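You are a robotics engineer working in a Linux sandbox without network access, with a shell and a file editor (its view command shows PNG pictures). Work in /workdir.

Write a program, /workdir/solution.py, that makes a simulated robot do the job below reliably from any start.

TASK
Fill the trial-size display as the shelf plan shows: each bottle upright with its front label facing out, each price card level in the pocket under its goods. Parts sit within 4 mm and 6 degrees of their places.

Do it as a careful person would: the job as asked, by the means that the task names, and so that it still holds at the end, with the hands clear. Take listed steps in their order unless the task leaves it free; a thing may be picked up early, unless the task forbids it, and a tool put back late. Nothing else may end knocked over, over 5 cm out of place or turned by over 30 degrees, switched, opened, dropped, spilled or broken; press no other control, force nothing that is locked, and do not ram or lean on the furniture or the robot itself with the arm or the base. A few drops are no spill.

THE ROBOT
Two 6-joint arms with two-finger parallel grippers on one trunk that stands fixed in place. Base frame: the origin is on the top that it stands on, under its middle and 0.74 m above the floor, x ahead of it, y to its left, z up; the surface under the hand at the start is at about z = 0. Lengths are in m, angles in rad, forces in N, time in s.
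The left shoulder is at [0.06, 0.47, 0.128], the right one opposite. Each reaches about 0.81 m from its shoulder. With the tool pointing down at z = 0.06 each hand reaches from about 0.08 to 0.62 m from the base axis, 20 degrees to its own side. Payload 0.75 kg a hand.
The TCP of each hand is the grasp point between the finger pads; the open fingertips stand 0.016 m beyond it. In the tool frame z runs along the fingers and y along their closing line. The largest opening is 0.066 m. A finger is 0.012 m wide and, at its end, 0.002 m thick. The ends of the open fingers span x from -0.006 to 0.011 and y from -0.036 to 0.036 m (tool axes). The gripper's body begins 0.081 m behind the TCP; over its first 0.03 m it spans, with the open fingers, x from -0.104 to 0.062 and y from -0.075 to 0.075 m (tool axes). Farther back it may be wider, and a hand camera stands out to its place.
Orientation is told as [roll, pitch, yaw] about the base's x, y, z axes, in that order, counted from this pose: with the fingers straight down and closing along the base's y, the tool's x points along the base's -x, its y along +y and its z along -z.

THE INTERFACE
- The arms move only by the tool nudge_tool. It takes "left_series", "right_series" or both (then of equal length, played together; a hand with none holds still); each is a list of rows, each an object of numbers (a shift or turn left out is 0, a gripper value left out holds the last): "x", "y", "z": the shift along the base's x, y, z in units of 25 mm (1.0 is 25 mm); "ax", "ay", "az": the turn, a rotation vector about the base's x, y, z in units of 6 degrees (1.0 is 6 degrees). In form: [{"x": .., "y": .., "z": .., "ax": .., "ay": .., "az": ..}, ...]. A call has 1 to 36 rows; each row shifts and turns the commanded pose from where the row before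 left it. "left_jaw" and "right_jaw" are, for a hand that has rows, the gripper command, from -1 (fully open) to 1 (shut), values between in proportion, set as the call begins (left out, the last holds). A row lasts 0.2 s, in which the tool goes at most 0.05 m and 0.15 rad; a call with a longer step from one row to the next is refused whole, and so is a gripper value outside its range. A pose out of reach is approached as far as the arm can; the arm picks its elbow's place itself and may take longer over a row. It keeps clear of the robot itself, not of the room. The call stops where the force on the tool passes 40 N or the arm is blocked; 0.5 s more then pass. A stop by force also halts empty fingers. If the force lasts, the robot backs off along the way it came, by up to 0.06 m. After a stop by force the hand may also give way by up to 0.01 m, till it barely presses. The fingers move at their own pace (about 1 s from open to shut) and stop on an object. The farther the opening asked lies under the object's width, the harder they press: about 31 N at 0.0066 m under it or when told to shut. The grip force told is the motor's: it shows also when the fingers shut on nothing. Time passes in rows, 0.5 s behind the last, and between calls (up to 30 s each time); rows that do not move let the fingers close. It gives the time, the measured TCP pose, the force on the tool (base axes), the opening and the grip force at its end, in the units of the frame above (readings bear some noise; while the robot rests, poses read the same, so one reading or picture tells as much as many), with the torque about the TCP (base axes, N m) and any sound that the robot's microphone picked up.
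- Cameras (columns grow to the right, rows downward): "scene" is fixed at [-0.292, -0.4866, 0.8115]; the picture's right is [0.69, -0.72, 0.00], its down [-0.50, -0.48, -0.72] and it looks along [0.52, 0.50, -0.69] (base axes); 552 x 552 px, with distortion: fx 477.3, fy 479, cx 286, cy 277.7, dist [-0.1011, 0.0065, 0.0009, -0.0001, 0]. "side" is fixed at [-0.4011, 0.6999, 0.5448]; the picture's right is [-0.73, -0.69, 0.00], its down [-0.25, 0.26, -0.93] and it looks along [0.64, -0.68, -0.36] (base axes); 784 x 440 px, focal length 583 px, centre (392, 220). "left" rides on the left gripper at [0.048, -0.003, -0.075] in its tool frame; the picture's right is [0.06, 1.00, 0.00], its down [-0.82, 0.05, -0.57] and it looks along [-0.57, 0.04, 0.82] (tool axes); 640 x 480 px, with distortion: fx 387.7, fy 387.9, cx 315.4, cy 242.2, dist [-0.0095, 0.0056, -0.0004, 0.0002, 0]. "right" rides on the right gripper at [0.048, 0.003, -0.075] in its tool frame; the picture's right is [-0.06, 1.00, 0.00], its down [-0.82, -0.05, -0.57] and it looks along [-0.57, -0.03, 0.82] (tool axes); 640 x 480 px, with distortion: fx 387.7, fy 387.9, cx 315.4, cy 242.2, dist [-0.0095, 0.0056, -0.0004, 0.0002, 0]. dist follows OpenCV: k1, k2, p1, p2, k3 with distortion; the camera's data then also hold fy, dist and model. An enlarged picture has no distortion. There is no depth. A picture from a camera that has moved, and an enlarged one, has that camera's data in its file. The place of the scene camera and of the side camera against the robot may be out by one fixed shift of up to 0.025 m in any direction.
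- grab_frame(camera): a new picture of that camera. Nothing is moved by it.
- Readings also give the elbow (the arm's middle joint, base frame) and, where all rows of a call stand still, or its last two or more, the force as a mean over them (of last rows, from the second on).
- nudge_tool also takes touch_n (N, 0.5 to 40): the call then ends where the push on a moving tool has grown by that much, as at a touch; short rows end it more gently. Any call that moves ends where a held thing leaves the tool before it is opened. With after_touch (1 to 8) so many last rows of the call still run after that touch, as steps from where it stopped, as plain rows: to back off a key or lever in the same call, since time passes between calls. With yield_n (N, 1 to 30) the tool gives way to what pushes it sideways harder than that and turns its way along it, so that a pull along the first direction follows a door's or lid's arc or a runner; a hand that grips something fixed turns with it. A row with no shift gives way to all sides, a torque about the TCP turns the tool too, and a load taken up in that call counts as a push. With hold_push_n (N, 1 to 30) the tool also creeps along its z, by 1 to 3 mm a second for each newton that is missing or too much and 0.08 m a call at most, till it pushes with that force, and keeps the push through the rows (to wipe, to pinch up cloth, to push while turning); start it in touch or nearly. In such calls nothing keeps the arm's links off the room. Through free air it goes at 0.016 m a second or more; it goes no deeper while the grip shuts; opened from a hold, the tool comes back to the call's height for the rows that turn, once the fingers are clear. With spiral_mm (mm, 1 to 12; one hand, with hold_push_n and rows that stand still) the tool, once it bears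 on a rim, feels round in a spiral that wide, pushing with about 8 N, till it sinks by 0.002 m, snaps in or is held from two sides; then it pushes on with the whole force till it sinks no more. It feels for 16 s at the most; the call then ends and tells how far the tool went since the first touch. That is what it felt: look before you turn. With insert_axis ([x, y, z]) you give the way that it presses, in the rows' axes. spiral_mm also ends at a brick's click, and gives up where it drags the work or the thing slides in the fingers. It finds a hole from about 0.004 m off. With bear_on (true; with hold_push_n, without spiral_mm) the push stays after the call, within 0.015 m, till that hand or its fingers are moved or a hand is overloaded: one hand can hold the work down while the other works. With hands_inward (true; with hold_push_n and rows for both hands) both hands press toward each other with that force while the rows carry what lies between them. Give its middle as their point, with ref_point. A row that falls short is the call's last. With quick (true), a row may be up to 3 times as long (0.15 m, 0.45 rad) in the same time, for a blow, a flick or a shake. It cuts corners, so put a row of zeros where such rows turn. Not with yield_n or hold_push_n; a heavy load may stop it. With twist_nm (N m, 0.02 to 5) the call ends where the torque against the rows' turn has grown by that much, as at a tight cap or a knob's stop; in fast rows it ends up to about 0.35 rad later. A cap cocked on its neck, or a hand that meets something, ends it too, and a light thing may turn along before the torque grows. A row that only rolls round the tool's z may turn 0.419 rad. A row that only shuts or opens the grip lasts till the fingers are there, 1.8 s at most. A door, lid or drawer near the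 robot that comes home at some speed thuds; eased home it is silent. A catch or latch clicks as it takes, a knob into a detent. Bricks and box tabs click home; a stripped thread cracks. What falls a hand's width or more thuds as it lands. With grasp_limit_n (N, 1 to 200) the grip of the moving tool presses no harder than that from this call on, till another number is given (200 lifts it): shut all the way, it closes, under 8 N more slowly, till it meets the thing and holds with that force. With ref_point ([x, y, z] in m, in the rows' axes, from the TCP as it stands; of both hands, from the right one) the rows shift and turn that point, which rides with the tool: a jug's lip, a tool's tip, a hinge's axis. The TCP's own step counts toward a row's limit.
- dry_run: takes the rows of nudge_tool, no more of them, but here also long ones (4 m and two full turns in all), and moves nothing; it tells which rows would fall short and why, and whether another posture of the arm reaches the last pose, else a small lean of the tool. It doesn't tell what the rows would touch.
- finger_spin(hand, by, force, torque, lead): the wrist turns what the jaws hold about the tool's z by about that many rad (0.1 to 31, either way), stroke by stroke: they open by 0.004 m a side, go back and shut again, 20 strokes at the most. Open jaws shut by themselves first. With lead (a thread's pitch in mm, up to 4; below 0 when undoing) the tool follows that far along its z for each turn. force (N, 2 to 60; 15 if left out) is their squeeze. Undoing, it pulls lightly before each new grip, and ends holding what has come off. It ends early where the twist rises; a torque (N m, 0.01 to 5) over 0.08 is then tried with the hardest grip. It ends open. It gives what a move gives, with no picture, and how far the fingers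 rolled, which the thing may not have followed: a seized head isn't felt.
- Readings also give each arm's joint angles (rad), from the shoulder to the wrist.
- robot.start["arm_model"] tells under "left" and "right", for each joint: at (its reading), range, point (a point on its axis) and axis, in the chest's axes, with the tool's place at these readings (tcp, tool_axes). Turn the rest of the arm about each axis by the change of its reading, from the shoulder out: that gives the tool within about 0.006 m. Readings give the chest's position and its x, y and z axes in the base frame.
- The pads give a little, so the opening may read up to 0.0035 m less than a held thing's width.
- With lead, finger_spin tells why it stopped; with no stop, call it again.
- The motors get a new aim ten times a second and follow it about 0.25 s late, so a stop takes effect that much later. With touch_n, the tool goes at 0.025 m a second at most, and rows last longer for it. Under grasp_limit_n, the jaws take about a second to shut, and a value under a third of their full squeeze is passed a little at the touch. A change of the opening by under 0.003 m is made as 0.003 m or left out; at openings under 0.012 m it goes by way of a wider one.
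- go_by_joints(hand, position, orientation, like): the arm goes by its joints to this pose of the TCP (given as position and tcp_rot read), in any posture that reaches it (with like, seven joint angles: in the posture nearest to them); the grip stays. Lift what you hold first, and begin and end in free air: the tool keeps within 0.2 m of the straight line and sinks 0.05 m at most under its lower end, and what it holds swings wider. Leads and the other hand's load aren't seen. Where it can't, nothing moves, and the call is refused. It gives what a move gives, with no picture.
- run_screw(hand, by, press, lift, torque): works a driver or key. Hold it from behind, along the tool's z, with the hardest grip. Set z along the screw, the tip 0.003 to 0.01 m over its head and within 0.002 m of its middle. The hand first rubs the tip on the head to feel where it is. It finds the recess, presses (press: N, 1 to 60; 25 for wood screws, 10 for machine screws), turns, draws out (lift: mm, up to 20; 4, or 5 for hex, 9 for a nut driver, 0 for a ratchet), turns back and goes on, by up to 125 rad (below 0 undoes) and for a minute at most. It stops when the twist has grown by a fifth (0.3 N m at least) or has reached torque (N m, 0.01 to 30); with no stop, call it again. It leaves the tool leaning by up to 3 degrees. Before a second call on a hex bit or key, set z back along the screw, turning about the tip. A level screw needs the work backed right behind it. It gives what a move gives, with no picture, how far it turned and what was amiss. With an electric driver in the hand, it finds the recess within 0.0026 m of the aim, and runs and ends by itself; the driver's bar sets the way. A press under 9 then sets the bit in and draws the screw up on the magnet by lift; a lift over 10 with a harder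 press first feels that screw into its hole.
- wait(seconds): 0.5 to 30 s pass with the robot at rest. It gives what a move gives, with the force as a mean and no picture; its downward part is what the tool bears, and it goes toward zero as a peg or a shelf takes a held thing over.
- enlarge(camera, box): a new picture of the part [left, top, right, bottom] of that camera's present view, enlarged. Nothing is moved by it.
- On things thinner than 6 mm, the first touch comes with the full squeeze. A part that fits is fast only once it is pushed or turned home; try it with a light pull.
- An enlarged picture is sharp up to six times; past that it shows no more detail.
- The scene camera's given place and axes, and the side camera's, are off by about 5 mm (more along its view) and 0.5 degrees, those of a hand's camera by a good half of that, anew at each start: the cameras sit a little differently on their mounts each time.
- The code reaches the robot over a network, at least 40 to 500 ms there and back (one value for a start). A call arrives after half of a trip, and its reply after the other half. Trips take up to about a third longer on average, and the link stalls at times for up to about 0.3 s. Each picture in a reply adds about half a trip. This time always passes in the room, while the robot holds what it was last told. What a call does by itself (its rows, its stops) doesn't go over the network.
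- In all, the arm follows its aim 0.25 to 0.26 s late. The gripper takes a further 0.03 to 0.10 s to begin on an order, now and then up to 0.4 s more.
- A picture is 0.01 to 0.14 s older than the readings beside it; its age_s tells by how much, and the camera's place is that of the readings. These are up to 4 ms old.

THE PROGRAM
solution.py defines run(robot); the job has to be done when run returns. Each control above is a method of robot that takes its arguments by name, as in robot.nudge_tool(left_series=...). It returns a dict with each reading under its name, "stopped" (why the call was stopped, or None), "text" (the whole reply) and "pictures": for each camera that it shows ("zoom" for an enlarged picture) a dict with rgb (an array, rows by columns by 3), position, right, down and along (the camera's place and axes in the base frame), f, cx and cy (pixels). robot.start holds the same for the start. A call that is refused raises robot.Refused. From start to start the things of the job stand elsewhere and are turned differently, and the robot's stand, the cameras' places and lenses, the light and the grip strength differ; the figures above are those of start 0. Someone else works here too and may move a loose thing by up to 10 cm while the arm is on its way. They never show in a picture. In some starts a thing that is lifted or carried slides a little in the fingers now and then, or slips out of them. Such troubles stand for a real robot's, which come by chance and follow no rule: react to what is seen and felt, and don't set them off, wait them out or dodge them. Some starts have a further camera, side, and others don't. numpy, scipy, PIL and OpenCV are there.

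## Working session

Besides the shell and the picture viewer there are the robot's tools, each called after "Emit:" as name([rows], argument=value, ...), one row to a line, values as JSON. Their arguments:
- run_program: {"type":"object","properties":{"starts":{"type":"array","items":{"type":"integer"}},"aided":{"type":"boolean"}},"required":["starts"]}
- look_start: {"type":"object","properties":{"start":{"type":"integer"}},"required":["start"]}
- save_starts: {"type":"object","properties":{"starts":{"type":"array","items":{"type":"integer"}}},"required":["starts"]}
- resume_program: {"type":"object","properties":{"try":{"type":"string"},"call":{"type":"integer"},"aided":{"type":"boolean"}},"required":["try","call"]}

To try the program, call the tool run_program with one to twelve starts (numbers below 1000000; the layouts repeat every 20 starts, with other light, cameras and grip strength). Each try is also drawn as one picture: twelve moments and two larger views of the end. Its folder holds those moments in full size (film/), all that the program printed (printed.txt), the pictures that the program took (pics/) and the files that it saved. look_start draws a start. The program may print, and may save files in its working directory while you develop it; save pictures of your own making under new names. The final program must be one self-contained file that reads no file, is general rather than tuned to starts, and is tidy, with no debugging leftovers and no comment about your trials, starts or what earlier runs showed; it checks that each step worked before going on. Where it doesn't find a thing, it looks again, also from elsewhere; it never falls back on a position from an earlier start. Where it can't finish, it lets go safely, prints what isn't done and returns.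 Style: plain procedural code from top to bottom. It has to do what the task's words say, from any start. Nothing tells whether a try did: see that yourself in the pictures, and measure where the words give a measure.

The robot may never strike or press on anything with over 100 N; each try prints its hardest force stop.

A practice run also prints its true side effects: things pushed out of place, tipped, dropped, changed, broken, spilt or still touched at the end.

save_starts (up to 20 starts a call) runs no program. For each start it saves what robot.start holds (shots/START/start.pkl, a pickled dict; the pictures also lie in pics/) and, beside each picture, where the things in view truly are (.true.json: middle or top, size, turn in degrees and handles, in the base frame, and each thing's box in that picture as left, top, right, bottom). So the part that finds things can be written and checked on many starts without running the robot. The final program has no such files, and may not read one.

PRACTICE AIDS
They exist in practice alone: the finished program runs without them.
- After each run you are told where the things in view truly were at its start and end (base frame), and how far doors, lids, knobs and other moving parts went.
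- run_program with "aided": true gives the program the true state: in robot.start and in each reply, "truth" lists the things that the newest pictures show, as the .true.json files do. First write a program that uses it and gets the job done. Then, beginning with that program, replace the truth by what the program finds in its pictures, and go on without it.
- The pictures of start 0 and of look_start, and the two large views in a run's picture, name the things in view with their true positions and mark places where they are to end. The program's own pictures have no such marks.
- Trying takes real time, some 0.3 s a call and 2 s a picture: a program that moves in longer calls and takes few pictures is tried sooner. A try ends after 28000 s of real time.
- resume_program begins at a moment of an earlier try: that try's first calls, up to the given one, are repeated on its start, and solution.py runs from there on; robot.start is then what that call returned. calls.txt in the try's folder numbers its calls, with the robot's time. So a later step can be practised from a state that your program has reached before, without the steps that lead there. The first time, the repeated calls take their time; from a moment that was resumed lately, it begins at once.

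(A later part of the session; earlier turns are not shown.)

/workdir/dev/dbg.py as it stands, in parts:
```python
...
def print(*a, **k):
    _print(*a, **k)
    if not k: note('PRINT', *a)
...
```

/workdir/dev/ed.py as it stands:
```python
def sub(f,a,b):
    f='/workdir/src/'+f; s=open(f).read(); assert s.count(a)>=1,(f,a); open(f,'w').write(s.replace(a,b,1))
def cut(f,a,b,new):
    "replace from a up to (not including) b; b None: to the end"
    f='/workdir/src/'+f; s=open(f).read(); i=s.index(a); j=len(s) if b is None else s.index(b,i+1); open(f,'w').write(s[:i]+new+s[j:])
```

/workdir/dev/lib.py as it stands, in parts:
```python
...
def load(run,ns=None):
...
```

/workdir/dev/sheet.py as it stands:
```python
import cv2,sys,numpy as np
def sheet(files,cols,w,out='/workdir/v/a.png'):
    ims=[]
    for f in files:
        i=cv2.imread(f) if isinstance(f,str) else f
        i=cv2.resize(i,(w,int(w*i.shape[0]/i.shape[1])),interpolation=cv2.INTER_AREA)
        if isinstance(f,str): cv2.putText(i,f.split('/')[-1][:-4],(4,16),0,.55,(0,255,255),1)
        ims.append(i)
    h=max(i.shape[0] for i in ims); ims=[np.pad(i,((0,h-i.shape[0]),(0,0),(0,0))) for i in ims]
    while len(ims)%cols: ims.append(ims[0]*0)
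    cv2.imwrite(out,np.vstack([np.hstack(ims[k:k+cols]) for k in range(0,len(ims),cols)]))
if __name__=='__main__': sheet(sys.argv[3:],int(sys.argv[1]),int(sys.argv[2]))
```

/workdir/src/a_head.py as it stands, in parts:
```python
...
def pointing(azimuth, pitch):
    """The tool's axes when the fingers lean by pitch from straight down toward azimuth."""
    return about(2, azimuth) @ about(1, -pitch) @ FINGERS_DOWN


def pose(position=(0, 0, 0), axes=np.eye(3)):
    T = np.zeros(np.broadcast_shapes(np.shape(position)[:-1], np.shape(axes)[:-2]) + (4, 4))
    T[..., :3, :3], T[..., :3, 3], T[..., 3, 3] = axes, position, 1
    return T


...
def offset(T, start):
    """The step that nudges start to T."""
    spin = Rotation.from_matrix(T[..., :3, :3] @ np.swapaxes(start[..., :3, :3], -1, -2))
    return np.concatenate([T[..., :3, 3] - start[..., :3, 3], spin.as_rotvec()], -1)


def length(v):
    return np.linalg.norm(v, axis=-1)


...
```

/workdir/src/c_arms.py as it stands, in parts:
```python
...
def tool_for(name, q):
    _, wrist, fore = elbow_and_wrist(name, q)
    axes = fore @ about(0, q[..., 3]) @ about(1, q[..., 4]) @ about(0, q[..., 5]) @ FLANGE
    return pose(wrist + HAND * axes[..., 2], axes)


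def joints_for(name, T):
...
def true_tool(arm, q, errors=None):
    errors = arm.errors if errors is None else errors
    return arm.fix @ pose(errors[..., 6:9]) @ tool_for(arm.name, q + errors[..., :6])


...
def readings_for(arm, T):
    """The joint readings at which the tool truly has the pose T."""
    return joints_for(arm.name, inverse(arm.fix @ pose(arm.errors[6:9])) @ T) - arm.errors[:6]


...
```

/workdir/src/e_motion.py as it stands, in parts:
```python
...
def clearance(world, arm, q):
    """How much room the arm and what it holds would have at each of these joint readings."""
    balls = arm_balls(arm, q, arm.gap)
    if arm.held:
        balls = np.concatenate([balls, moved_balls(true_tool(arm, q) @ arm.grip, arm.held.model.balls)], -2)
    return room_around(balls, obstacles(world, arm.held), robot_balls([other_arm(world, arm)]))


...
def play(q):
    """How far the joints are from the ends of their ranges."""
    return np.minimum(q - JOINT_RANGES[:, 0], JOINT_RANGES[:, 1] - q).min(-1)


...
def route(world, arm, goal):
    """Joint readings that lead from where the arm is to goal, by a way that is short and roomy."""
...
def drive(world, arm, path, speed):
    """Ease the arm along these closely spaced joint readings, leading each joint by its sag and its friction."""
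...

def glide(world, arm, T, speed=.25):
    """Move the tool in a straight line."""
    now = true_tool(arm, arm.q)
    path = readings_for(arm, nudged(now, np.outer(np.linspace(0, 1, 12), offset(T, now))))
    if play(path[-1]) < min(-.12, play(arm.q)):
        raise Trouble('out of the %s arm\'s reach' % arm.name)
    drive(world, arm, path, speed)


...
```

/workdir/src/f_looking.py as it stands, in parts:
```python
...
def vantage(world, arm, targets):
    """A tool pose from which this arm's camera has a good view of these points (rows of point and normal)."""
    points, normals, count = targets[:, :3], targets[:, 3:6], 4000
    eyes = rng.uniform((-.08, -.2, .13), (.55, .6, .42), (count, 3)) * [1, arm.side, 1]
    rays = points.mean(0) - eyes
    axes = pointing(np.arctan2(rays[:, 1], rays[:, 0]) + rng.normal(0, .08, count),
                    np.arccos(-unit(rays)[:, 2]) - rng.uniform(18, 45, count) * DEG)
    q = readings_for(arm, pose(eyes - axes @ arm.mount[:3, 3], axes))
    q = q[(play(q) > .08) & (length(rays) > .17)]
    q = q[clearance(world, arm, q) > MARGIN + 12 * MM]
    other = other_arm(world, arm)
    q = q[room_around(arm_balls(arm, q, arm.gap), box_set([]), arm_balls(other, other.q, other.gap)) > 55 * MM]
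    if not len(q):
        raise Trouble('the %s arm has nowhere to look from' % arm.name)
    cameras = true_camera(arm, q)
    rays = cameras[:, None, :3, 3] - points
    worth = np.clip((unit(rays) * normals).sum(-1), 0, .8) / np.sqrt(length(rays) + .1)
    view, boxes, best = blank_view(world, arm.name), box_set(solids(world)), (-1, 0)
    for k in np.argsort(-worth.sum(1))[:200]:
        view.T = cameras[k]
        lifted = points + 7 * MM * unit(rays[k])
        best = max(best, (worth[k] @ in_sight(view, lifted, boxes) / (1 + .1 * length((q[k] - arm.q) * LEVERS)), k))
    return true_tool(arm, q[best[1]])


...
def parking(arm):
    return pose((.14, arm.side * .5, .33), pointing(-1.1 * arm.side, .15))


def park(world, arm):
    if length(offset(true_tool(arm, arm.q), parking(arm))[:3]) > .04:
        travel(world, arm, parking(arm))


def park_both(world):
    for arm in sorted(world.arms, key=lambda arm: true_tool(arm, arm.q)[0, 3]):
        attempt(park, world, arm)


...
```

```bash
cd /workdir/dev && cat lib.py | head -60; cat > p1.py <<'E'
import sys,pickle,glob
sys.path.insert(0,'.')
from lib import *
np.set_printoptions(precision=3,suppress=True,linewidth=200)
L=pickle.load(open('../runs/028_start182/log.pkl','rb'))
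for d in L[::12]:
    a=d['arms']['left']
    arm=Record(name='left',side=1,errors=a['errors'],fix=pose())
    q=readings_for(arm,parking(arm))
    print(d['n'],round(d['time']),a['errors'][:9],q,play(q).round(3), a['q'])
E
python3 p1.py
```

```text
import glob,pickle,sys
for _f in sorted(glob.glob('/workdir/src/?_*.py')): exec(compile(open(_f).read(),_f,'exec'))
np.set_printoptions(linewidth=200,suppress=True,precision=2)
from sheet import sheet
def kind_of(name): return [k for k in BOTTLES if k in name][0]
def truth_pose(t):
    return pose(np.array(t['centre'])-[0,0,t['size'][2]/2],about(2,(t['yaw']+90)*DEG))
def old_views(run):
    out=[]
    for d in pickle.load(open(run+'/log.pkl','rb')):
        if 'im' in d:
            v=make_view(dict(list(d['pictures'].values())[0],rgb=cv2.imread(f"{run}/im{d['im']:03d}.png")[...,::-1])); v.d=d; v.n=d['im']; v.name=d['cam']; v.T0=v.T.copy(); out.append(v)
    return out
def draw(v,things,others=None,k=2,box=None,gamma=.7):
    im=cv2.resize((255*(v.rgb[...,::-1]/255.)**gamma).astype(np.uint8),None,fx=k,fy=k,interpolation=cv2.INTER_CUBIC); U=[]
    for t in things:
        e=edges_in_sight(t,v,things if others is None else others)
        if not len(e): continue
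        f=candidates(v,e,.7*MM); ok=(f.clear*np.exp(-.5*(f.places/f.widths)**2)).max(1); U.append(f.pixels)
        for u,o in zip(f.pixels,ok): cv2.circle(im,tuple(int(a) for a in ((u+.5)*k-.5)*16),20,(0,255,0) if o>.4 else (0,0,255),-1,cv2.LINE_AA,4)
    if box and U:
        U=np.vstack(U)*k; c=(U.min(0)+U.max(0))/2; r=max((U.max(0)-U.min(0)).max()/2*1.15,60)
        im=cv2.getRectSubPix(im,(int(2*r),int(2*r)),tuple(map(float,c)))
    return im
PAL=np.array([(160,60,220),(0,140,230),(140,130,0),(0,0,0),(255,255,255),(0,255,255),(110,90,80),(0,160,0),(40,70,120),(0,0,220),(0,0,0)],np.uint8)
def classes(v):
    m=colour_maps(v)[0].copy(); m[4]*=1.2; m[6]*=.8; m[8]*=.9; m[10]=-1; im=PAL[m.argmax(0)]; im[m.max(0)<.25]=(170,170,170); return im
D=display_model()
def load(run,ns=None):
    V={}
    for d in pickle.load(open(f'/workdir/runs/{run}/log.pkl','rb')):
        if ns is not None and d['n'] not in ns: continue
        rgb=cv2.imread(f"/workdir/runs/{run}/im{d['n']:03d}.jpg")[...,::-1]; T=d['T']
        v=make_view(dict(rgb=rgb,f=d['focal'][0],fy=d['focal'][1],cx=d['centre'][0],cy=d['centre'][1],position=T[:3,3],right=T[:3,0],down=T[:3,1],along=T[:3,2]))
        v.arms={h:Record(name=h,fix=pose(),side=1 if h=="left" else -1,**a) for h,a in d['arms'].items()}
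        for k in ('n','name','balls','covariance','q','truth','tag','display','time','call','parts'): setattr(v,k,d[k])
        if v.name in v.arms: mask_fingers(v,v.arms[v.name])
        else: v.free=np.unpackbits(d['free'])[:v.free.size].reshape(v.free.shape)
        V[v.n]=v
    return V
def rectify(v,T,u,w,k=8):
    "u: y range (left to right as seen from the front), w: z range, plane x=0 of T"
    ys=np.arange(u[0],u[1],np.sign(u[1]-u[0])/k); zs=np.arange(w[1],w[0],-1/k); P=np.stack(np.broadcast_arrays(0,ys[None],zs[:,None]),-1)*MM
    im=sample(v.rgb,project(v,apply(T,P.reshape(-1,3))).reshape(len(zs),len(ys),2))[...,::-1]; im=(255*(im/255.)**.7).astype(np.uint8).copy()
    for i,y in enumerate(ys):
        if abs(y-round(y/5)*5)<.5/k: cv2.line(im,(i,0),(i,8),(0,0,255)); round(y)%10 or cv2.putText(im,str(round(y)),(i-10,20),0,.4,(0,0,255))
    for i,z in enumerate(zs):
        if abs(z-round(z/5)*5)<.5/k: cv2.line(im,(0,i),(8,i),(0,0,255)); cv2.putText(im,str(round(z)),(10,i+4),0,.4,(0,0,255))
    return im
def frame(v,y0): return v.display@pose((-.3534,-y0,0))
def true_of(v,name,y0,near=None):
    ts=[t for t in v.truth if name in t['name']]
    Ts=[frame(v,y0)@truth_pose(t) for t in ts]
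    return min(Ts,key=lambda T:0 if near is None else length(T[:3,3]-near)) if Ts else None
def reg(v,others=()):
    d=Record(model=D,T=v.display); fit([d],[v],[(v,v.T,spread(3,3,.6,.6))],[3,2,1.3,.8,.5],list(others)); return d
MODELS={(s,k):bottle_model(BOTTLES[k]) if s=='bottle' else card_model(BOTTLES[k].colour) for s in ('bottle','card') for k in BOTTLES}
def world_at(run,n=None,time=None):
    L=pickle.load(open(f'/workdir/runs/{run}/log.pkl','rb'))
    d=[d for d in L if (d['n']==n if n else d['time']<=time)][-1]
1 11 [0. 0. 0. 0. 0. 0. 0. 0. 0.] [ 0.706 -0.801  1.856 -0.171  2.115  1.719] -0.015 [ 0.727 -0.802  1.832 -0.175  2.133  1.738]
13 176 [-0.055  0.001  0.005  0.053 -0.012 -0.015  0.026 -0.002 -0.001] [ 1.018 -0.845  1.862 -0.215  2.196  1.99 ] -0.096 [ 0.173 -0.423  2.499 -0.736  0.771  1.301]
25 329 [-0.053  0.     0.005  0.054 -0.01  -0.015  0.026 -0.003 -0.001] [ 1.028 -0.844  1.861 -0.215  2.196  2.001] -0.096 [ 1.012 -0.853  1.856 -0.221  2.194  1.99 ]
37 433 [-0.053  0.001  0.003  0.055 -0.01  -0.015  0.027 -0.003 -0.001] [ 1.031 -0.845  1.862 -0.216  2.198  2.004] -0.098 [ 1.008 -0.865  1.857 -0.222  2.194  1.984]
49 537 [-0.053 -0.     0.003  0.054 -0.009 -0.014  0.027 -0.002 -0.002] [ 1.034 -0.843  1.86  -0.215  2.2    2.006] -0.1 [ 0.98  -0.843  1.845 -0.204  2.194  1.941]
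61 638 [-0.053 -0.001  0.002  0.053 -0.008 -0.013  0.027 -0.003 -0.002] [ 1.038 -0.842  1.858 -0.214  2.2    2.009] -0.1 [-1.592  0.473  1.218  0.588  1.292 -1.382]
73 712 [-0.053 -0.001  0.002  0.053 -0.008 -0.014  0.027 -0.003 -0.002] [ 1.04  -0.842  1.858 -0.214  2.201  2.012] -0.101 [-0.727  0.249  1.262 -0.018  1.506 -0.193]
85 753 [-0.054 -0.002  0.004  0.053 -0.008 -0.016  0.028 -0.003 -0.002] [ 1.046 -0.843  1.858 -0.214  2.201  2.019] -0.101 [-1.252 -0.162  1.887 -0.133  1.546 -0.626]
97 861 [-0.054 -0.002  0.004  0.054 -0.007 -0.015  0.028 -0.003 -0.002] [ 1.05  -0.842  1.858 -0.214  2.2    2.022] -0.1 [-0.874  0.485  0.929  0.014  1.615  2.542]
109 907 [-0.054 -0.001  0.003  0.054 -0.007 -0.015  0.028 -0.003 -0.002] [ 1.052 -0.843  1.859 -0.214  2.2    2.023] -0.1 [ 1.053 -0.871  1.875 -0.213  2.186  2.024]
121 951 [-0.055 -0.001  0.003  0.054 -0.007 -0.014  0.028 -0.003 -0.002] [ 1.051 -0.843  1.86  -0.214  2.2    2.022] -0.1 [ 1.054 -0.869  1.876 -0.213  2.187  2.028]
133 1027 [-0.055 -0.001  0.003  0.054 -0.007 -0.014  0.028 -0.003 -0.002] [ 1.052 -0.843  1.859 -0.214  2.2    2.023] -0.1 [-1.397  0.641  1.208  1.107  1.041 -1.604]
145 1126 [-0.055 -0.001  0.002  0.054 -0.006 -0.014  0.028 -0.003 -0.002] [ 1.052 -0.844  1.86  -0.214  2.2    2.023] -0.1 [-0.92   0.595  0.744 -0.098  1.426  0.109]
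157 1184 [-0.055 -0.001  0.002  0.054 -0.006 -0.014  0.028 -0.003 -0.002] [ 1.052 -0.844  1.86  -0.214  2.2    2.023] -0.1 [-0.917  0.568  0.806 -0.104  1.371  0.139]
169 1263 [-0.055 -0.001  0.002  0.054 -0.006 -0.014  0.028 -0.003 -0.002] [ 1.051 -0.844  1.86  -0.214  2.2    2.022] -0.1 [ 1.02  -0.869  1.863 -0.214  2.196  1.991]
181 1319 [-0.055 -0.     0.001  0.054 -0.006 -0.014  0.028 -0.003 -0.002] [ 1.05  -0.844  1.861 -0.214  2.2    2.021] -0.1 [ 1.02  -0.867  1.863 -0.215  2.196  1.99 ]
193 1423 [-0.055 -0.    -0.001  0.054 -0.004 -0.014  0.028 -0.003 -0.003] [ 1.052 -0.844  1.861 -0.214  2.2    2.022] -0.1 [-1.534  0.041  2.164  1.245  0.774 -1.867]
205 1484 [-0.055 -0.    -0.001  0.054 -0.004 -0.014  0.028 -0.003 -0.003] [ 1.053 -0.844  1.86  -0.214  2.2    2.022] -0.1 [-1.534  0.04   2.165  1.247  0.774 -1.869]
217 1543 [-0.055 -0.001 -0.001  0.054 -0.004 -0.014  0.028 -0.003 -0.003] [ 1.053 -0.843  1.86  -0.214  2.2    2.022] -0.1 [-1.534  0.039  2.164  1.247  0.774 -1.868]
229 1640 [-0.055 -0.001 -0.001  0.054 -0.004 -0.014  0.028 -0.003 -0.003] [ 1.053 -0.843  1.86  -0.214  2.2    2.023] -0.1 [-1.126  0.688  0.722 -0.005  1.214 -0.093]
241 1723 [-0.055 -0.001 -0.001  0.054 -0.004 -0.014  0.028 -0.003 -0.003] [ 1.053 -0.843  1.86  -0.214  2.2    2.023] -0.1 [-1.124  0.715  0.69  -0.013  1.235 -0.088]
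253 1794 [-0.055 -0.001 -0.001  0.054 -0.004 -0.014  0.028 -0.003 -0.003] [ 1.053 -0.843  1.86  -0.214  2.2    2.023] -0.1 [-1.509  0.718  0.612  0.077  1.439 -0.302]
265 1874 [-0.055 -0.001 -0.001  0.054 -0.004 -0.014  0.028 -0.003 -0.003] [ 1.053 -0.843  1.86  -0.214  2.2    2.023] -0.1 [-0.691 -0.03   1.776 -0.365  1.123  0.903]
277 1927 [-0.055 -0.001 -0.001  0.054 -0.004 -0.014  0.028 -0.003 -0.003] [ 1.053 -0.843  1.86  -0.214  2.2    2.023] -0.1 [ 1.042 -0.861  1.858 -0.211  2.194  2.015]
289 2029 [-0.055 -0.001 -0.001  0.054 -0.004 -0.014  0.028 -0.003 -0.003] [ 1.053 -0.843  1.86  -0.214  2.2    2.023] -0.1 [-1.07  -0.481  2.451  0.181  0.57  -0.354]
301 2075 [-0.055 -0.001 -0.001  0.054 -0.004 -0.014  0.028 -0.003 -0.003] [ 1.054 -0.843  1.86  -0.214  2.2    2.023] -0.1 [-1.071 -0.483  2.452  0.182  0.569 -0.355]
313 2136 [-0.055 -0.001 -0.001  0.054 -0.004 -0.014  0.028 -0.003 -0.003] [ 1.054 -0.843  1.86  -0.214  2.2    2.023] -0.1 [-1.07  -0.483  2.452  0.179  0.569 -0.354]
325 2201 [-0.055 -0.001 -0.001  0.054 -0.004 -0.014  0.028 -0.003 -0.003] [ 1.054 -0.843  1.86  -0.214  2.2    2.023] -0.1 [-1.07  -0.483  2.452  0.179  0.569 -0.354]
337 2258 [-0.055 -0.001 -0.001  0.054 -0.004 -0.014  0.028 -0.003 -0.003] [ 1.054 -0.843  1.859 -0.214  2.201  2.023] -0.101 [-1.07  -0.483  2.452  0.179  0.569 -0.354]
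349 2293 [-0.055 -0.001 -0.001  0.054 -0.004 -0.014  0.028 -0.003 -0.003] [ 1.054 -0.843  1.859 -0.214  2.201  2.023] -0.101 [-1.07  -0.483  2.452  0.179  0.569 -0.354]
```

```bash
cd /workdir && cat src/g_parts.py; cat dev/ed.py; grep -n "parking\|vantage\|travel" src/*.py
```

```text
# ---------------------------------------------------------------- finding and measuring the parts

CONVINCING, PLAIN = .5, .7
# Round the display, in mm: its clear pockets, the wall behind it and the strip on the right where other work stands.
NO_GO = [[(-77, -180, 0), (-68, 180, 41)], [(320, -900, 0), (600, 900, 900)], [(-500, -900, 0), (500, -405, 100)]]
# The space from which the arms keep while a bottle may stand anywhere.
UNKNOWN = Record(T=pose(), model=Record(boxes=np.array([[(.1, -1, 0), (1, 1, .2)]])))
# A lane's three places, in the order in which they are filled: sort, x and z in mm.
ROWS = [('card', -72.7, 11.3), ('bottle', 43.1, 71.2), ('bottle', -24.9, 41)]


def among(thing, things):
    return any(thing is each for each in things)


def is_card(part):
    return part.sort == 'card'


def is_lying(T):
    return T[2, 2] < .8


def is_upright(T):
    return T[2, 2] > .97


def middle_of(part):
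    return apply(part.T, part.model.middle)[0]


def surface_of(thing, count=36):
    """Rows of point, normal and colour, spread over the thing, in the base frame."""
    rows = thing.model.spots[::len(thing.model.spots) // count + 1]
    return np.hstack([apply(thing.T, rows[:, :3]), rows[:, 3:6] @ thing.T[:3, :3].T, rows[:, 6:]])


def shown(rows, view, boxes):
    """Which of these rows of point and normal face the camera and are in its sight."""
    return ((unit(view.T[:3, 3] - rows[:, :3]) * rows[:, 3:6]).sum(1) > .2) & in_sight(view, rows[:, :3], boxes)


def colour_score(thing, views, boxes):
    """How well the pictures have the thing's colours where it should show."""
    rows = surface_of(thing, 200)
    values = np.concatenate([look_up(colour_maps(view)[0], seen[:, 6].astype(int), apply(inverse(view.T), seen[:, :3]), view)
                             for view in views for seen in [rows[shown(rows, view, boxes)]]])
    return values.sum() / (np.count_nonzero(values) + 8)


def front_out(bottle, views, boxes):
    """How surely a bottle's front label is on the side where its pose has it; below 0 for the other way round."""
    evidence, axis = 0, bottle.T[:3, 2]
    for view in views:
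        for sign, (band, field) in zip((1, -1), bottle.model.bands):
            band, field = apply(bottle.T, band), apply(bottle.T, field)
            ray = view.T[:3, 3] - band.mean(0)
            normals = unit(np.cross(np.gradient(band.reshape(4, -1, 3), axis=1).reshape(-1, 3), axis))
            facing = normals @ unit(ray) * np.sign(((band - middle_of(bottle)) * normals).sum(1))
            seen = (facing > .3) & in_sight(view, band, boxes) & in_sight(view, field, boxes)
            if seen.sum() > 7:
                dark, light = [sample(view.rgb, project(view, points[None, seen])).mean() for points in (band, field)]
                sharpness = min(view.focal[0] / length(ray) * facing[seen].mean() / 700, 1)
                evidence += sign * seen.mean() * sharpness * np.clip((.7 - dark / (light + 1)) / .2, -1, 1)
    return evidence


def refit(world, part, views, start, expected, covariance):
    """A stand-in for the part, fitted to the pictures from the pose start on, and scored by how well it suits them."""
    others = solids(world, part)
    for view in views:
        colour_maps(view)
    found = Record(model=part.model, T=start, views=[Record(**vars(view)) for view in views])
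    fit([found], found.views, [(found, expected, covariance)] + [(view, view.T, view.covariance) for view in found.views],
        (5, 3, 2, 1.3, .8), others)
    if is_card(part):
        found.front = 1
        found.score = .55 * (quality(found) + max(found.support[:, 1] / (found.support[:, 0] + 15)))
    else:
        boxes = box_set(others)
        found.front = front_out(found, found.views, boxes)
        found.score = .5 * quality(found) / part.model.crisp + .5 * colour_score(found, found.views, boxes) + .1 * np.tanh(found.front)
        found.score *= has_room(world, part, found.T[None])[0]
    return found


def has_room(world, part, poses):
    """In which of these poses the bottle would not be inside something else."""
    core = balls_at([(0, 0, 25), (0, 0, 80)], 0)
    return room_around(moved_balls(poses, core), obstacles(world, part), ROBOT_BALLS) > 11 * MM


def at_rest(part, T):
    """How far a part at rest may be from the pose T in which it was roughly found."""
    return spread(3, 2, 2, 1.5) if is_card(part) else spread(8, .7, .5, 12) if is_upright(T) else spread(8, 2, 15, 10)


def turned_round(T):
    return T @ pose(axes=about(2, np.pi))


def best_of(findings):
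    return max(findings, key=lambda found: found.score, default=Record(score=0))


def weighed(found):
    """The finding, with its score lowered if it meets hardly more edge points than it would by chance."""
    in_view, met = found.support.sum(0)
    found.score *= np.interp(met - .2 * in_view, (15, 60), (.3, 1))
    return found


def hunt(world, bottle, views, seeds, scatter):
    """The most convincing pose of the bottle that the pictures offer near these seeds."""
    best, by_colour = best_of([]), colour_judge(bottle.model.spots, views, [world.board])

    def judge(poses, rough):
        return by_colour(poses, rough) - ~has_room(world, bottle, poses)

    for T, colours in search(judge, seeds, 8, .05, scatter):
        if colours > max(best.score - .6, 0):
            starts = [T, turned_round(T)]
            if is_lying(T):
                starts += [start @ pose(shift * UP, about(1, np.pi)) for start in starts for shift in (.115, .135)]
            for start in starts:
                best = best_of([best, weighed(refit(world, bottle, views, start, start, at_rest(bottle, start) + scatter))])
    return best


def lying(part, x, y):
    """Poses in which the bottle lies on the top with its middle on this grid."""
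    depth, width, _ = part.model.boxes[0, 1]
    rests = [pose(np.hypot(depth * np.cos(roll), width * np.sin(roll)) * UP, about(1, np.pi / 2) @ about(2, roll)) @ pose(-part.model.middle[0])
             for roll in np.arange(0, 180, 45 if width == depth else 90) * DEG]
    return np.vstack([standing(x, y, np.arange(0, 360, 20) * DEG) @ rest for rest in rests])


def on_steps(world, poses):
    """These poses, raised where they are over a step of the display."""
    x, y, _ = apply(inverse(world.display.T), poses[:, :3, 3]).T
    return raised(poses, sum(z * MM * (abs(x - middle * MM) < 34 * MM) for _, middle, z in ROWS[1:]) * (abs(y) < .18))


def find_bottle(world, bottle, views, near=None):
    """Look for the bottle, standing, lying or leaning on something, all over the top or round near."""
    low, high = ((.03, -.56), (.63, .6)) if near is None else (near[:2] - .14, near[:2] + .14)
    x, y = [np.arange(a, b, .012) for a, b in zip(low, high)]
    found = hunt(world, bottle, views, on_steps(world, standing(x, y, np.arange(0, 180, 30) * DEG)), spread(7, 0, 0, 12))
    if found.score < PLAIN:
        found = best_of([found, hunt(world, bottle, views, lying(bottle, x[::2], y[::2]), spread(10, 0, 0, 8))])
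    if 0 < found.score < CONVINCING + .1:
        middles = apply(found.T, bottle.model.middle) + rng.normal(0, .02, (20000, 3))
        seeds = pose(middles, Rotation.from_quat(rng.normal(size=(20000, 4))).as_matrix()) @ pose(-bottle.model.middle[0])
        found = best_of([found, hunt(world, bottle, views, seeds, spread(7, 7, 8, 8))])
    return found


def find_card(world, card, views):
    """Look for a card that stands, perhaps askew, in the rail or in a pocket."""
    y, z, roll = grid(np.arange(-.2, .2, .006), np.arange(0, .031, .006), np.arange(-30, 31, 7.5) * DEG).T
    shifts = pose(np.c_[0 * y, y, z], about(0, roll))
    seeds = np.vstack([world.rail.T @ pose(4 * MM * UP) @ shifts, world.display.T @ pose(np.array([ROWS[0][1], 0, ROWS[0][2]]) * MM) @ shifts])
    scatter = np.diag(np.square([MM, 3 * MM, 3 * MM, 4 * DEG, DEG, 0]))
    offers = search(colour_judge(np.vstack([card.model.spots, card.model.patch]), views), seeds, 4, .03, scatter)
    found = [refit_widely(world, card, views, T, spread(3, 3, 4, 1.5), 3) for T, _ in offers]
    patch = Record(spots=card.model.patch)
    return best_of([each for each in found
                    if any(colour_score(Record(T=each.T, model=patch), [view], box_set([])) > .3 for view in each.views)])


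def refit_widely(world, part, views, expected, covariance, tries=5):
    """The best of several fits that start at and round the expected pose."""
    steps = rng.multivariate_normal(np.zeros(6), covariance, tries) * (np.arange(tries) > 0)[:, None]
    return best_of([refit(world, part, views, start, expected, covariance) for start in nudged(expected, steps)])


def set_right(world, view):
    """Correct the view's pose by the display, if enough of that shows in it."""
    display, told, covariance = world.display, view.T, view.covariance
    fit([display], [view], [(view, told, covariance)], [3, 2, 1.3, .8, .5], solids(world))
    if display.support[0, 0] > 300 and quality(display) < .45:
        view.T = told
        search_camera(view, display, solids(world))
        fit([display], [view], [(view, view.T, 4 * covariance)], [.8, .5], solids(world))
    if display.support[0, 1] < 40 or quality(display) < .45:
        view.T, view.covariance = told, covariance
    elif display.support[0, 1] > 120 and world.cameras[view.name].arm:
        learn(world, view)
    view.covariance = view.covariance + spread(.25, .25, .03, .03)
    return view


def look_closer(world, arm, targets, radius, views):
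    """Add to the views a picture of these points from a good place for this arm's camera."""
    park(world, other_arm(world, arm))
    turn_camera_to(world, arm, targets)
    views.append(set_right(world, take(world, arm.name, targets[:, :3].mean(0), radius)))


def pictures_of(world, part, arm):
    """A wide picture from this arm's camera, and enlarged ones from all others that have the part in sight."""
    rows, boxes = surface_of(part), box_set(solids(world, part))
    names = [name for name in usable_cameras(world) if name != arm.name and shown(rows, blank_view(world, name), boxes).sum() > 2]
    return [set_right(world, view) for view in [take(world, arm.name)] + [take(world, name, middle_of(part), .13) for name in names]]


def locate(world, part, views):
    """The best finding of a part at rest: where it was last seen, or else near there."""
    found = refit_widely(world, part, views, part.T, at_rest(part, part.T), 3)
    if found.front < -.2:
        found = best_of([found, refit_widely(world, part, views, turned_round(part.T), at_rest(part, part.T), 3)])
    if found.score < PLAIN:
        rival = find_card(world, part, views) if is_card(part) else find_bottle(world, part, views, part.T[:3, 3])
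        if rival.score > found.score + .05 and (rival.front > .3 or length(middle_of(rival) - middle_of(found)) > 8 * MM):
            found = rival
    return found


def look_from_above(world, arm, targets, radius, views):
    """Look closer, but keep high enough for a bottle whose place is not known."""
    park_both(world)
    world.no_go.append(UNKNOWN)
    attempt(look_closer, world, arm, targets, radius, views)
    park_both(world)
    world.no_go.pop()


def examine(world, part, views):
    """Look at the part, from close by if need be, until it is plain where it is and which way it faces."""
    views, seen = list(views), False
    for arm in 2 * sorted(world.arms, key=lambda arm: -arm.side * part.T[1, 3]):
        found = locate(world, part, views)
        if found.score > CONVINCING:
            part.T, seen = found.T, True
        if found.score > PLAIN and found.front > .4:
            break
        attempt(look_closer if seen or is_card(part) else look_from_above, world, arm, surface_of(part), .16, views)
    return seen


def kinds_by_colour(world, patches, views):
    """Which kind of goods each of four patches (pose, spots) stands for by its colour; None if that isn't clear."""
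    boxes = box_set([part for part in world.parts if not is_card(part)] + [world.display])
    suits = np.array([[colour_score(Record(T=T, model=Record(spots=np.c_[rows[:, :6], [COLOURS.index(spec.colour)] * len(rows)])), views, boxes)
                       for spec in BOTTLES.values()] for T, rows in patches])
    second, best = sorted(permutations(range(4)), key=lambda order: suits[range(4), order].sum())[-2:]
    clear = suits[range(4), best].sum() - suits[range(4), second].sum() > .4 and suits[range(4), best].min() > .1
    return [list(BOTTLES)[k] for k in best] if clear else None


def find_fixture(model, views, x, scatter):
    seeds = standing(x, np.arange(-.4, .45, .015), np.arange(-30, 31, 3) * DEG)
    return Record(model=model, T=search(colour_judge(model.spots, views), seeds, 3, .05, scatter)[0][0])


def new_part(kind, sort, T):
    model = bottle_model(BOTTLES[kind]) if sort == 'bottle' else card_model(BOTTLES[kind].colour)
    return Record(name=kind + ' ' + sort, kind=kind, sort=sort, model=model, T=T, failures=[])


def lacking(world, kind, sort):
    return sum((part.kind, part.sort) == (kind, sort) for part in world.parts) < sum(row[0] == sort for row in ROWS)


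def add_lacking(world, sort, find, views):
    """Search these pictures for the parts of this sort that are not yet known."""
    for kind in BOTTLES:
        while lacking(world, kind, sort) and (found := find(world, new_part(kind, sort, None), views)).score > CONVINCING:
            world.parts.append(new_part(kind, sort, found.T))


def find_bottles(world, views):
    """Search the whole top, with more and more pictures, until two bottles of each kind are known."""
    known = len(world.parts)
    for x in (.15, .45, .3, .2, .5, None):
        add_lacking(world, 'bottle', find_bottle, views)
        if x is None or not any(lacking(world, kind, 'bottle') for kind in BOTTLES):
            break
        for arm in world.arms:
            patch = grid([x - .07, x, x + .07], world.display.T[1, 3] + arm.side * np.arange(.2, .4, .06), [.06])
            look_from_above(world, arm, np.c_[patch, np.tile(UP, (len(patch), 1))], 1, views)
    for bottle in world.parts[known:]:
        examine(world, bottle, views)


def find_cards(world):
    """Look at the cards in the rail from close by, and tell them apart by their colour patches."""
    slots = world.rail.T @ pose(world.rail.model.slots)
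    cards = [Record(sort='card', model=card_model('goods'), T=T) for T in slots]
    views = []
    for order in (1, -1, 1):
        for arm, pair in zip(world.arms[::order], (cards[:2], cards[2:])):
            faces = np.vstack([surface_of(card) for card in pair])
            attempt(look_closer, world, arm, faces[faces[:, 2] > .03], .11, views)
        found = [refit_widely(world, card, views, card.T, at_rest(card, card.T)) for card in cards]
        kinds = kinds_by_colour(world, [(each.T, each.model.patch) for each in found], views)
        if kinds and min(map(quality, found)) > .3:
            break
    world.parts += [new_part(kind, 'card', each.T) for kind, each in zip(kinds or [], found) if quality(each) > .25]
    add_lacking(world, 'card', find_card, views)


def read_plan(world, views):
    """Find the shelf plan, and work out each part's place from the order of the bottles drawn on it."""
    for arm in world.arms + [None]:
        board = world.board = find_fixture(board_model(), views, np.arange(.3, .65, .015), spread(10, 0, 0, 3))
        world.fixtures = [world.display, board]
        kinds = kinds_by_colour(world, [(board.T, rows) for rows in board.model.drawings], views)
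        if kinds:
            break
        if not arm:
            raise Trouble('the shelf plan cannot be read')
        attempt(look_closer, world, arm, surface_of(board), .3, views)
    for kind, y in zip(kinds, (135, 45, -45, -135)):
        for row, (sort, x, z) in enumerate(ROWS):
            world.places.append(Record(sort=sort, kind=kind, row=row, T=world.display.T @ pose(np.array([x, y, z]) * MM), part=None, tries=0))


def find_things(world, views):
    read_plan(world, views)
    world.rail = find_fixture(rail_model(), views, np.arange(.05, .5, .008), spread(8, 0, 0, 1.5))
    fit([world.rail], views, [(world.rail, world.rail.T, spread(15, .5, .1, 2))], (8, 5, 3, 2, 1.3), [world.display])
    world.fixtures.append(world.rail)
    world.no_go = [Record(T=world.display.T, model=Record(boxes=np.array(NO_GO) * MM))]
    find_bottles(world, views)
    find_cards(world)
    sides = [part.T[1, 3] for part in world.parts]
    world.span = min(sides), max(sides)


def all_pictures(world):
    """Pictures of the whole top from every camera, with the arms out of the way."""
    park_both(world)
    retry_cameras(world)
    return [set_right(world, take(world, name, world.display.T[:3, 3], .45)) for name in usable_cameras(world)]


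def find_again(world, part, views):
    """Find a part that may have moved; one that cannot be found any more is struck off."""
    if not examine(world, part, views):
        world.parts = [other for other in world.parts if other is not part]
        if not is_card(part):
            find_bottles(world, all_pictures(world))


def miss(part, place):
    """How far the part is from the place, in shares of what is allowed; a card's lean, which its pocket limits, counts half."""
    middle = pose(part.model.middle[0])
    step = offset(part.T @ middle, place.T @ middle) * [1, 1, 1, 1, .5 if is_card(part) else 1, 1]
    return max(length(step[:3]) / (4 * MM), length(step[3:]) / (6 * DEG))


def check(world, parts, views, tolerance):
    """Find anew those of the parts that the pictures do not show as they were left."""
    for part in parts:
        found = refit(world, part, views, part.T, part.T, at_rest(part, part.T))
        if found.support[:, 0].sum() > 50 and (found.score < .4 or found.front < -.5 or miss(part, found) > tolerance):
            find_again(world, part, views)


def loose_bottles(world):
    return [part for part in world.parts if not is_card(part) and not among(part, [place.part for place in world.places])]


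def watch(world):
    """See that the bottles on the top still stand where they stood."""
    check(world, loose_bottles(world), all_pictures(world), 3)


def inspect(world):
    """Look the filled display over from both sides."""
    views, faces = [], np.vstack([surface_of(part, 8) for part in world.parts])
    for arm in world.arms:
        attempt(look_closer, world, arm, faces[(faces[:, 1] - world.display.T[1, 3]) * arm.side > 0], .16, views)
    add_lacking(world, 'card', find_card, views)
    check(world, [part for part in world.parts if is_card(part)], views, .6)
    views += all_pictures(world)
    find_bottles(world, views)
    check(world, [part for part in world.parts if not is_card(part)], views, .6)
def sub(f,a,b):
    f='/workdir/src/'+f; s=open(f).read(); assert s.count(a)>=1,(f,a); open(f,'w').write(s.replace(a,b,1))
def cut(f,a,b,new):
    "replace from a up to (not including) b; b None: to the end"
    f='/workdir/src/'+f; s=open(f).read(); i=s.index(a); j=len(s) if b is None else s.index(b,i+1); open(f,'w').write(s[:i]+new+s[j:])
src/c_arms.py:78:    """Correct the arm's model, until it travels on, so that its camera is where this view was found to be."""
src/e_motion.py:196:def travel(world, arm, T):
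src/f_looking.py:51:def vantage(world, arm, targets):
src/f_looking.py:77:    travel(world, arm, vantage(world, arm, targets))
src/f_looking.py:80:def parking(arm):
src/f_looking.py:85:    if length(offset(true_tool(arm, arm.q), parking(arm))[:3]) > .04:
src/f_looking.py:86:        travel(world, arm, parking(arm))
src/f_looking.py:131:        travel(world, arm, parking(arm))
src/f_looking.py:137:            attempt(travel, world, arm, pose((x, arm.side * y, z), pointing(arm.side * azimuth, pitch)))
src/h_job.py:200:    travel(world, arm, hover(planned @ carry.grasp))
src/h_job.py:242:    travel(world, arm, raised(target, model.lift) @ inverse(arm.grip))
src/h_job.py:332:    travel(world, arm, raised(stroke.start, .05))
```

```bash
cd /workdir/dev && python3 - <<'E'
from ed import *
cut('e_motion.py','def travel(world, arm, T):','def glide','''def travel_to_readings(world, arm, goal):
    arm.fix = pose()
    for q in route(world, arm, goal):
        path = np.linspace(arm.q, q, 40)
        drive(world, arm, path, np.clip(clearance(world, arm, path).min() / .035, .3, .7 if arm.held else .9))


def travel(world, arm, T):
    arm.fix = pose()
    travel_to_readings(world, arm, readings_for(arm, T))


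''')
sub('f_looking.py','"""A tool pose from which this','"""Joint readings at which this')
sub('f_looking.py','    return true_tool(arm, q[best[1]])','    return q[best[1]]')
sub('f_looking.py','    travel(world, arm, vantage(world, arm, targets))','    travel_to_readings(world, arm, vantage(world, arm, targets))')
cut('f_looking.py','def parking(arm):','def park_both','''def park(world, arm):
    """Bring the hand to where it is out of the way and its camera looks over the top."""
    T = pose((.14, arm.side * .5, .33), pointing(-1.1 * arm.side, .15))
    if length(offset(tool_for(arm.name, arm.q), T) * [1, 1, 1, .1, .1, .1]) > .04:
        travel_to_readings(world, arm, joints_for(arm.name, T))


''')
sub('f_looking.py','        travel(world, arm, parking(arm))\n','        park(world, arm)\n')
E
cd ..; grep -n "parking" src/*.py dev/dbg.py dev/fault.py; for s in 197 177; do echo == $s; grep -n "STOP\|CARRY.*disinf.*bottle\|PRINT\|SHOVE" runs/028_start$s/log.txt | cut -c1-330 | head -14; done
```

```text
== 197
24:164 CARRY call 43 disinfectant bottle left cost 8.7 thick 45 [254.6 483.3  22.1] -> [384.3 208.6  71.2] az -16 pitch 60 cpu 0.8
29:190 STOP call 54 None [('left_contact_force', [0.7, -2.3, 5.6]), ('left_gripper_force', 0.1), ('left hand out of reach, approached as far as the arm can', "row 3 (row 3: the arm would meet the robot's body; short by 0.007 m and 0.0 rad)"), ('right_contact_force', [-2.0, -0.7, -0.5]), ('right_gripper_force', 0.1)]
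30:190 PRINT pick: the left arm stopped: out of reach
31:190 PRINT Recovering from a mishap with the disinfectant bottle.
35:204 CARRY call 66 disinfectant bottle left cost 8.8 thick 45 [254.4 483.3  22.6] -> [384.3 208.6  71.2] az 164 pitch -45 cpu 1.2
40:227 STOP call 77 None [('left_contact_force', [0.8, -3.1, 9.5]), ('left_gripper_force', 0.1), ('left hand out of reach, approached as far as the arm can', "row 3 (row 3: the arm would meet the robot's body; short by 0.006 m and 0.017 rad)"), ('right_contact_force', [-1.1, 0.4, -0.3]), ('right_gripper_force', 0.0)]
41:227 PRINT pick: the left arm stopped: out of reach
42:227 PRINT Recovering from a mishap with the disinfectant bottle.
88:455 CARRY call 198 disinfectant bottle left cost 7.9 thick 23 [254.4 483.2  22.6] -> [384.3 208.6  71.2] az 164 pitch -45 cpu 1.3
99:495 PRINT pick: the disinfectant bottle is not to be seen in the fingers
100:495 PRINT Recovering from a mishap with the disinfectant bottle.
207:1014 PRINT pick: the floor cleaner bottle is not where it was
208:1014 PRINT Recovering from a mishap with the floor cleaner bottle.
219:1048 PRINT pick: the toilet cleaner bottle is not where it was
== 177
22:166 CARRY call 41 disinfectant bottle left cost 9.0 thick 45 [249.9 483.1  22.7] -> [381.5 209.8  71.2] az -16 pitch 68 cpu 0.5
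27:195 STOP call 53 None [('left_contact_force', [0.1, -1.9, 4.1]), ('left_gripper_force', 0.0), ('left hand out of reach, approached as far as the arm can', "row 4 (row 4: the arm would meet the robot's body; short by 0.008 m and 0.0 rad)"), ('right_contact_force', [-0.7, 1.0, -0.5]), ('right_gripper_force', 0.1)]
28:195 PRINT pick: the left arm stopped: out of reach
29:195 PRINT Recovering from a mishap with the disinfectant bottle.
33:212 CARRY call 65 disinfectant bottle left cost 9.5 thick 45 [250.  483.1  23. ] -> [381.5 209.8  71.2] az 164 pitch -60 cpu 1.2
38:235 STOP call 75 None [('left_contact_force', [1.2, -2.5, 5.6]), ('left_gripper_force', 0.0), ('left hand out of reach, approached as far as the arm can', "row 4 (row 4: the arm would meet the robot's body; short by 0.006 m and 0.0 rad)"), ('right_contact_force', [-0.3, 0.2, 0.1]), ('right_gripper_force', 0.1)]
39:235 PRINT pick: the left arm stopped: out of reach
40:235 PRINT Recovering from a mishap with the disinfectant bottle.
92:530 CARRY call 217 disinfectant bottle left cost 8.0 thick 23 [250.  483.1  23. ] -> [381.5 209.8  71.2] az 164 pitch -45 cpu 1.2
251:1376 PRINT pick: the bathroom cleaner bottle is not where it was
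252:1376 PRINT Recovering from a mishap with the bathroom cleaner bottle.
308:1675 CARRY call 789 disinfectant bottle right cost 4.9 thick 23 [ 540.  -131.7    0. ] -> [120.   93.3   0. ] az 105 pitch 22 cpu 1.6
313:1694 PRINT pick: the disinfectant bottle is not where it was
314:1694 PRINT Recovering from a mishap with the disinfectant bottle.
```

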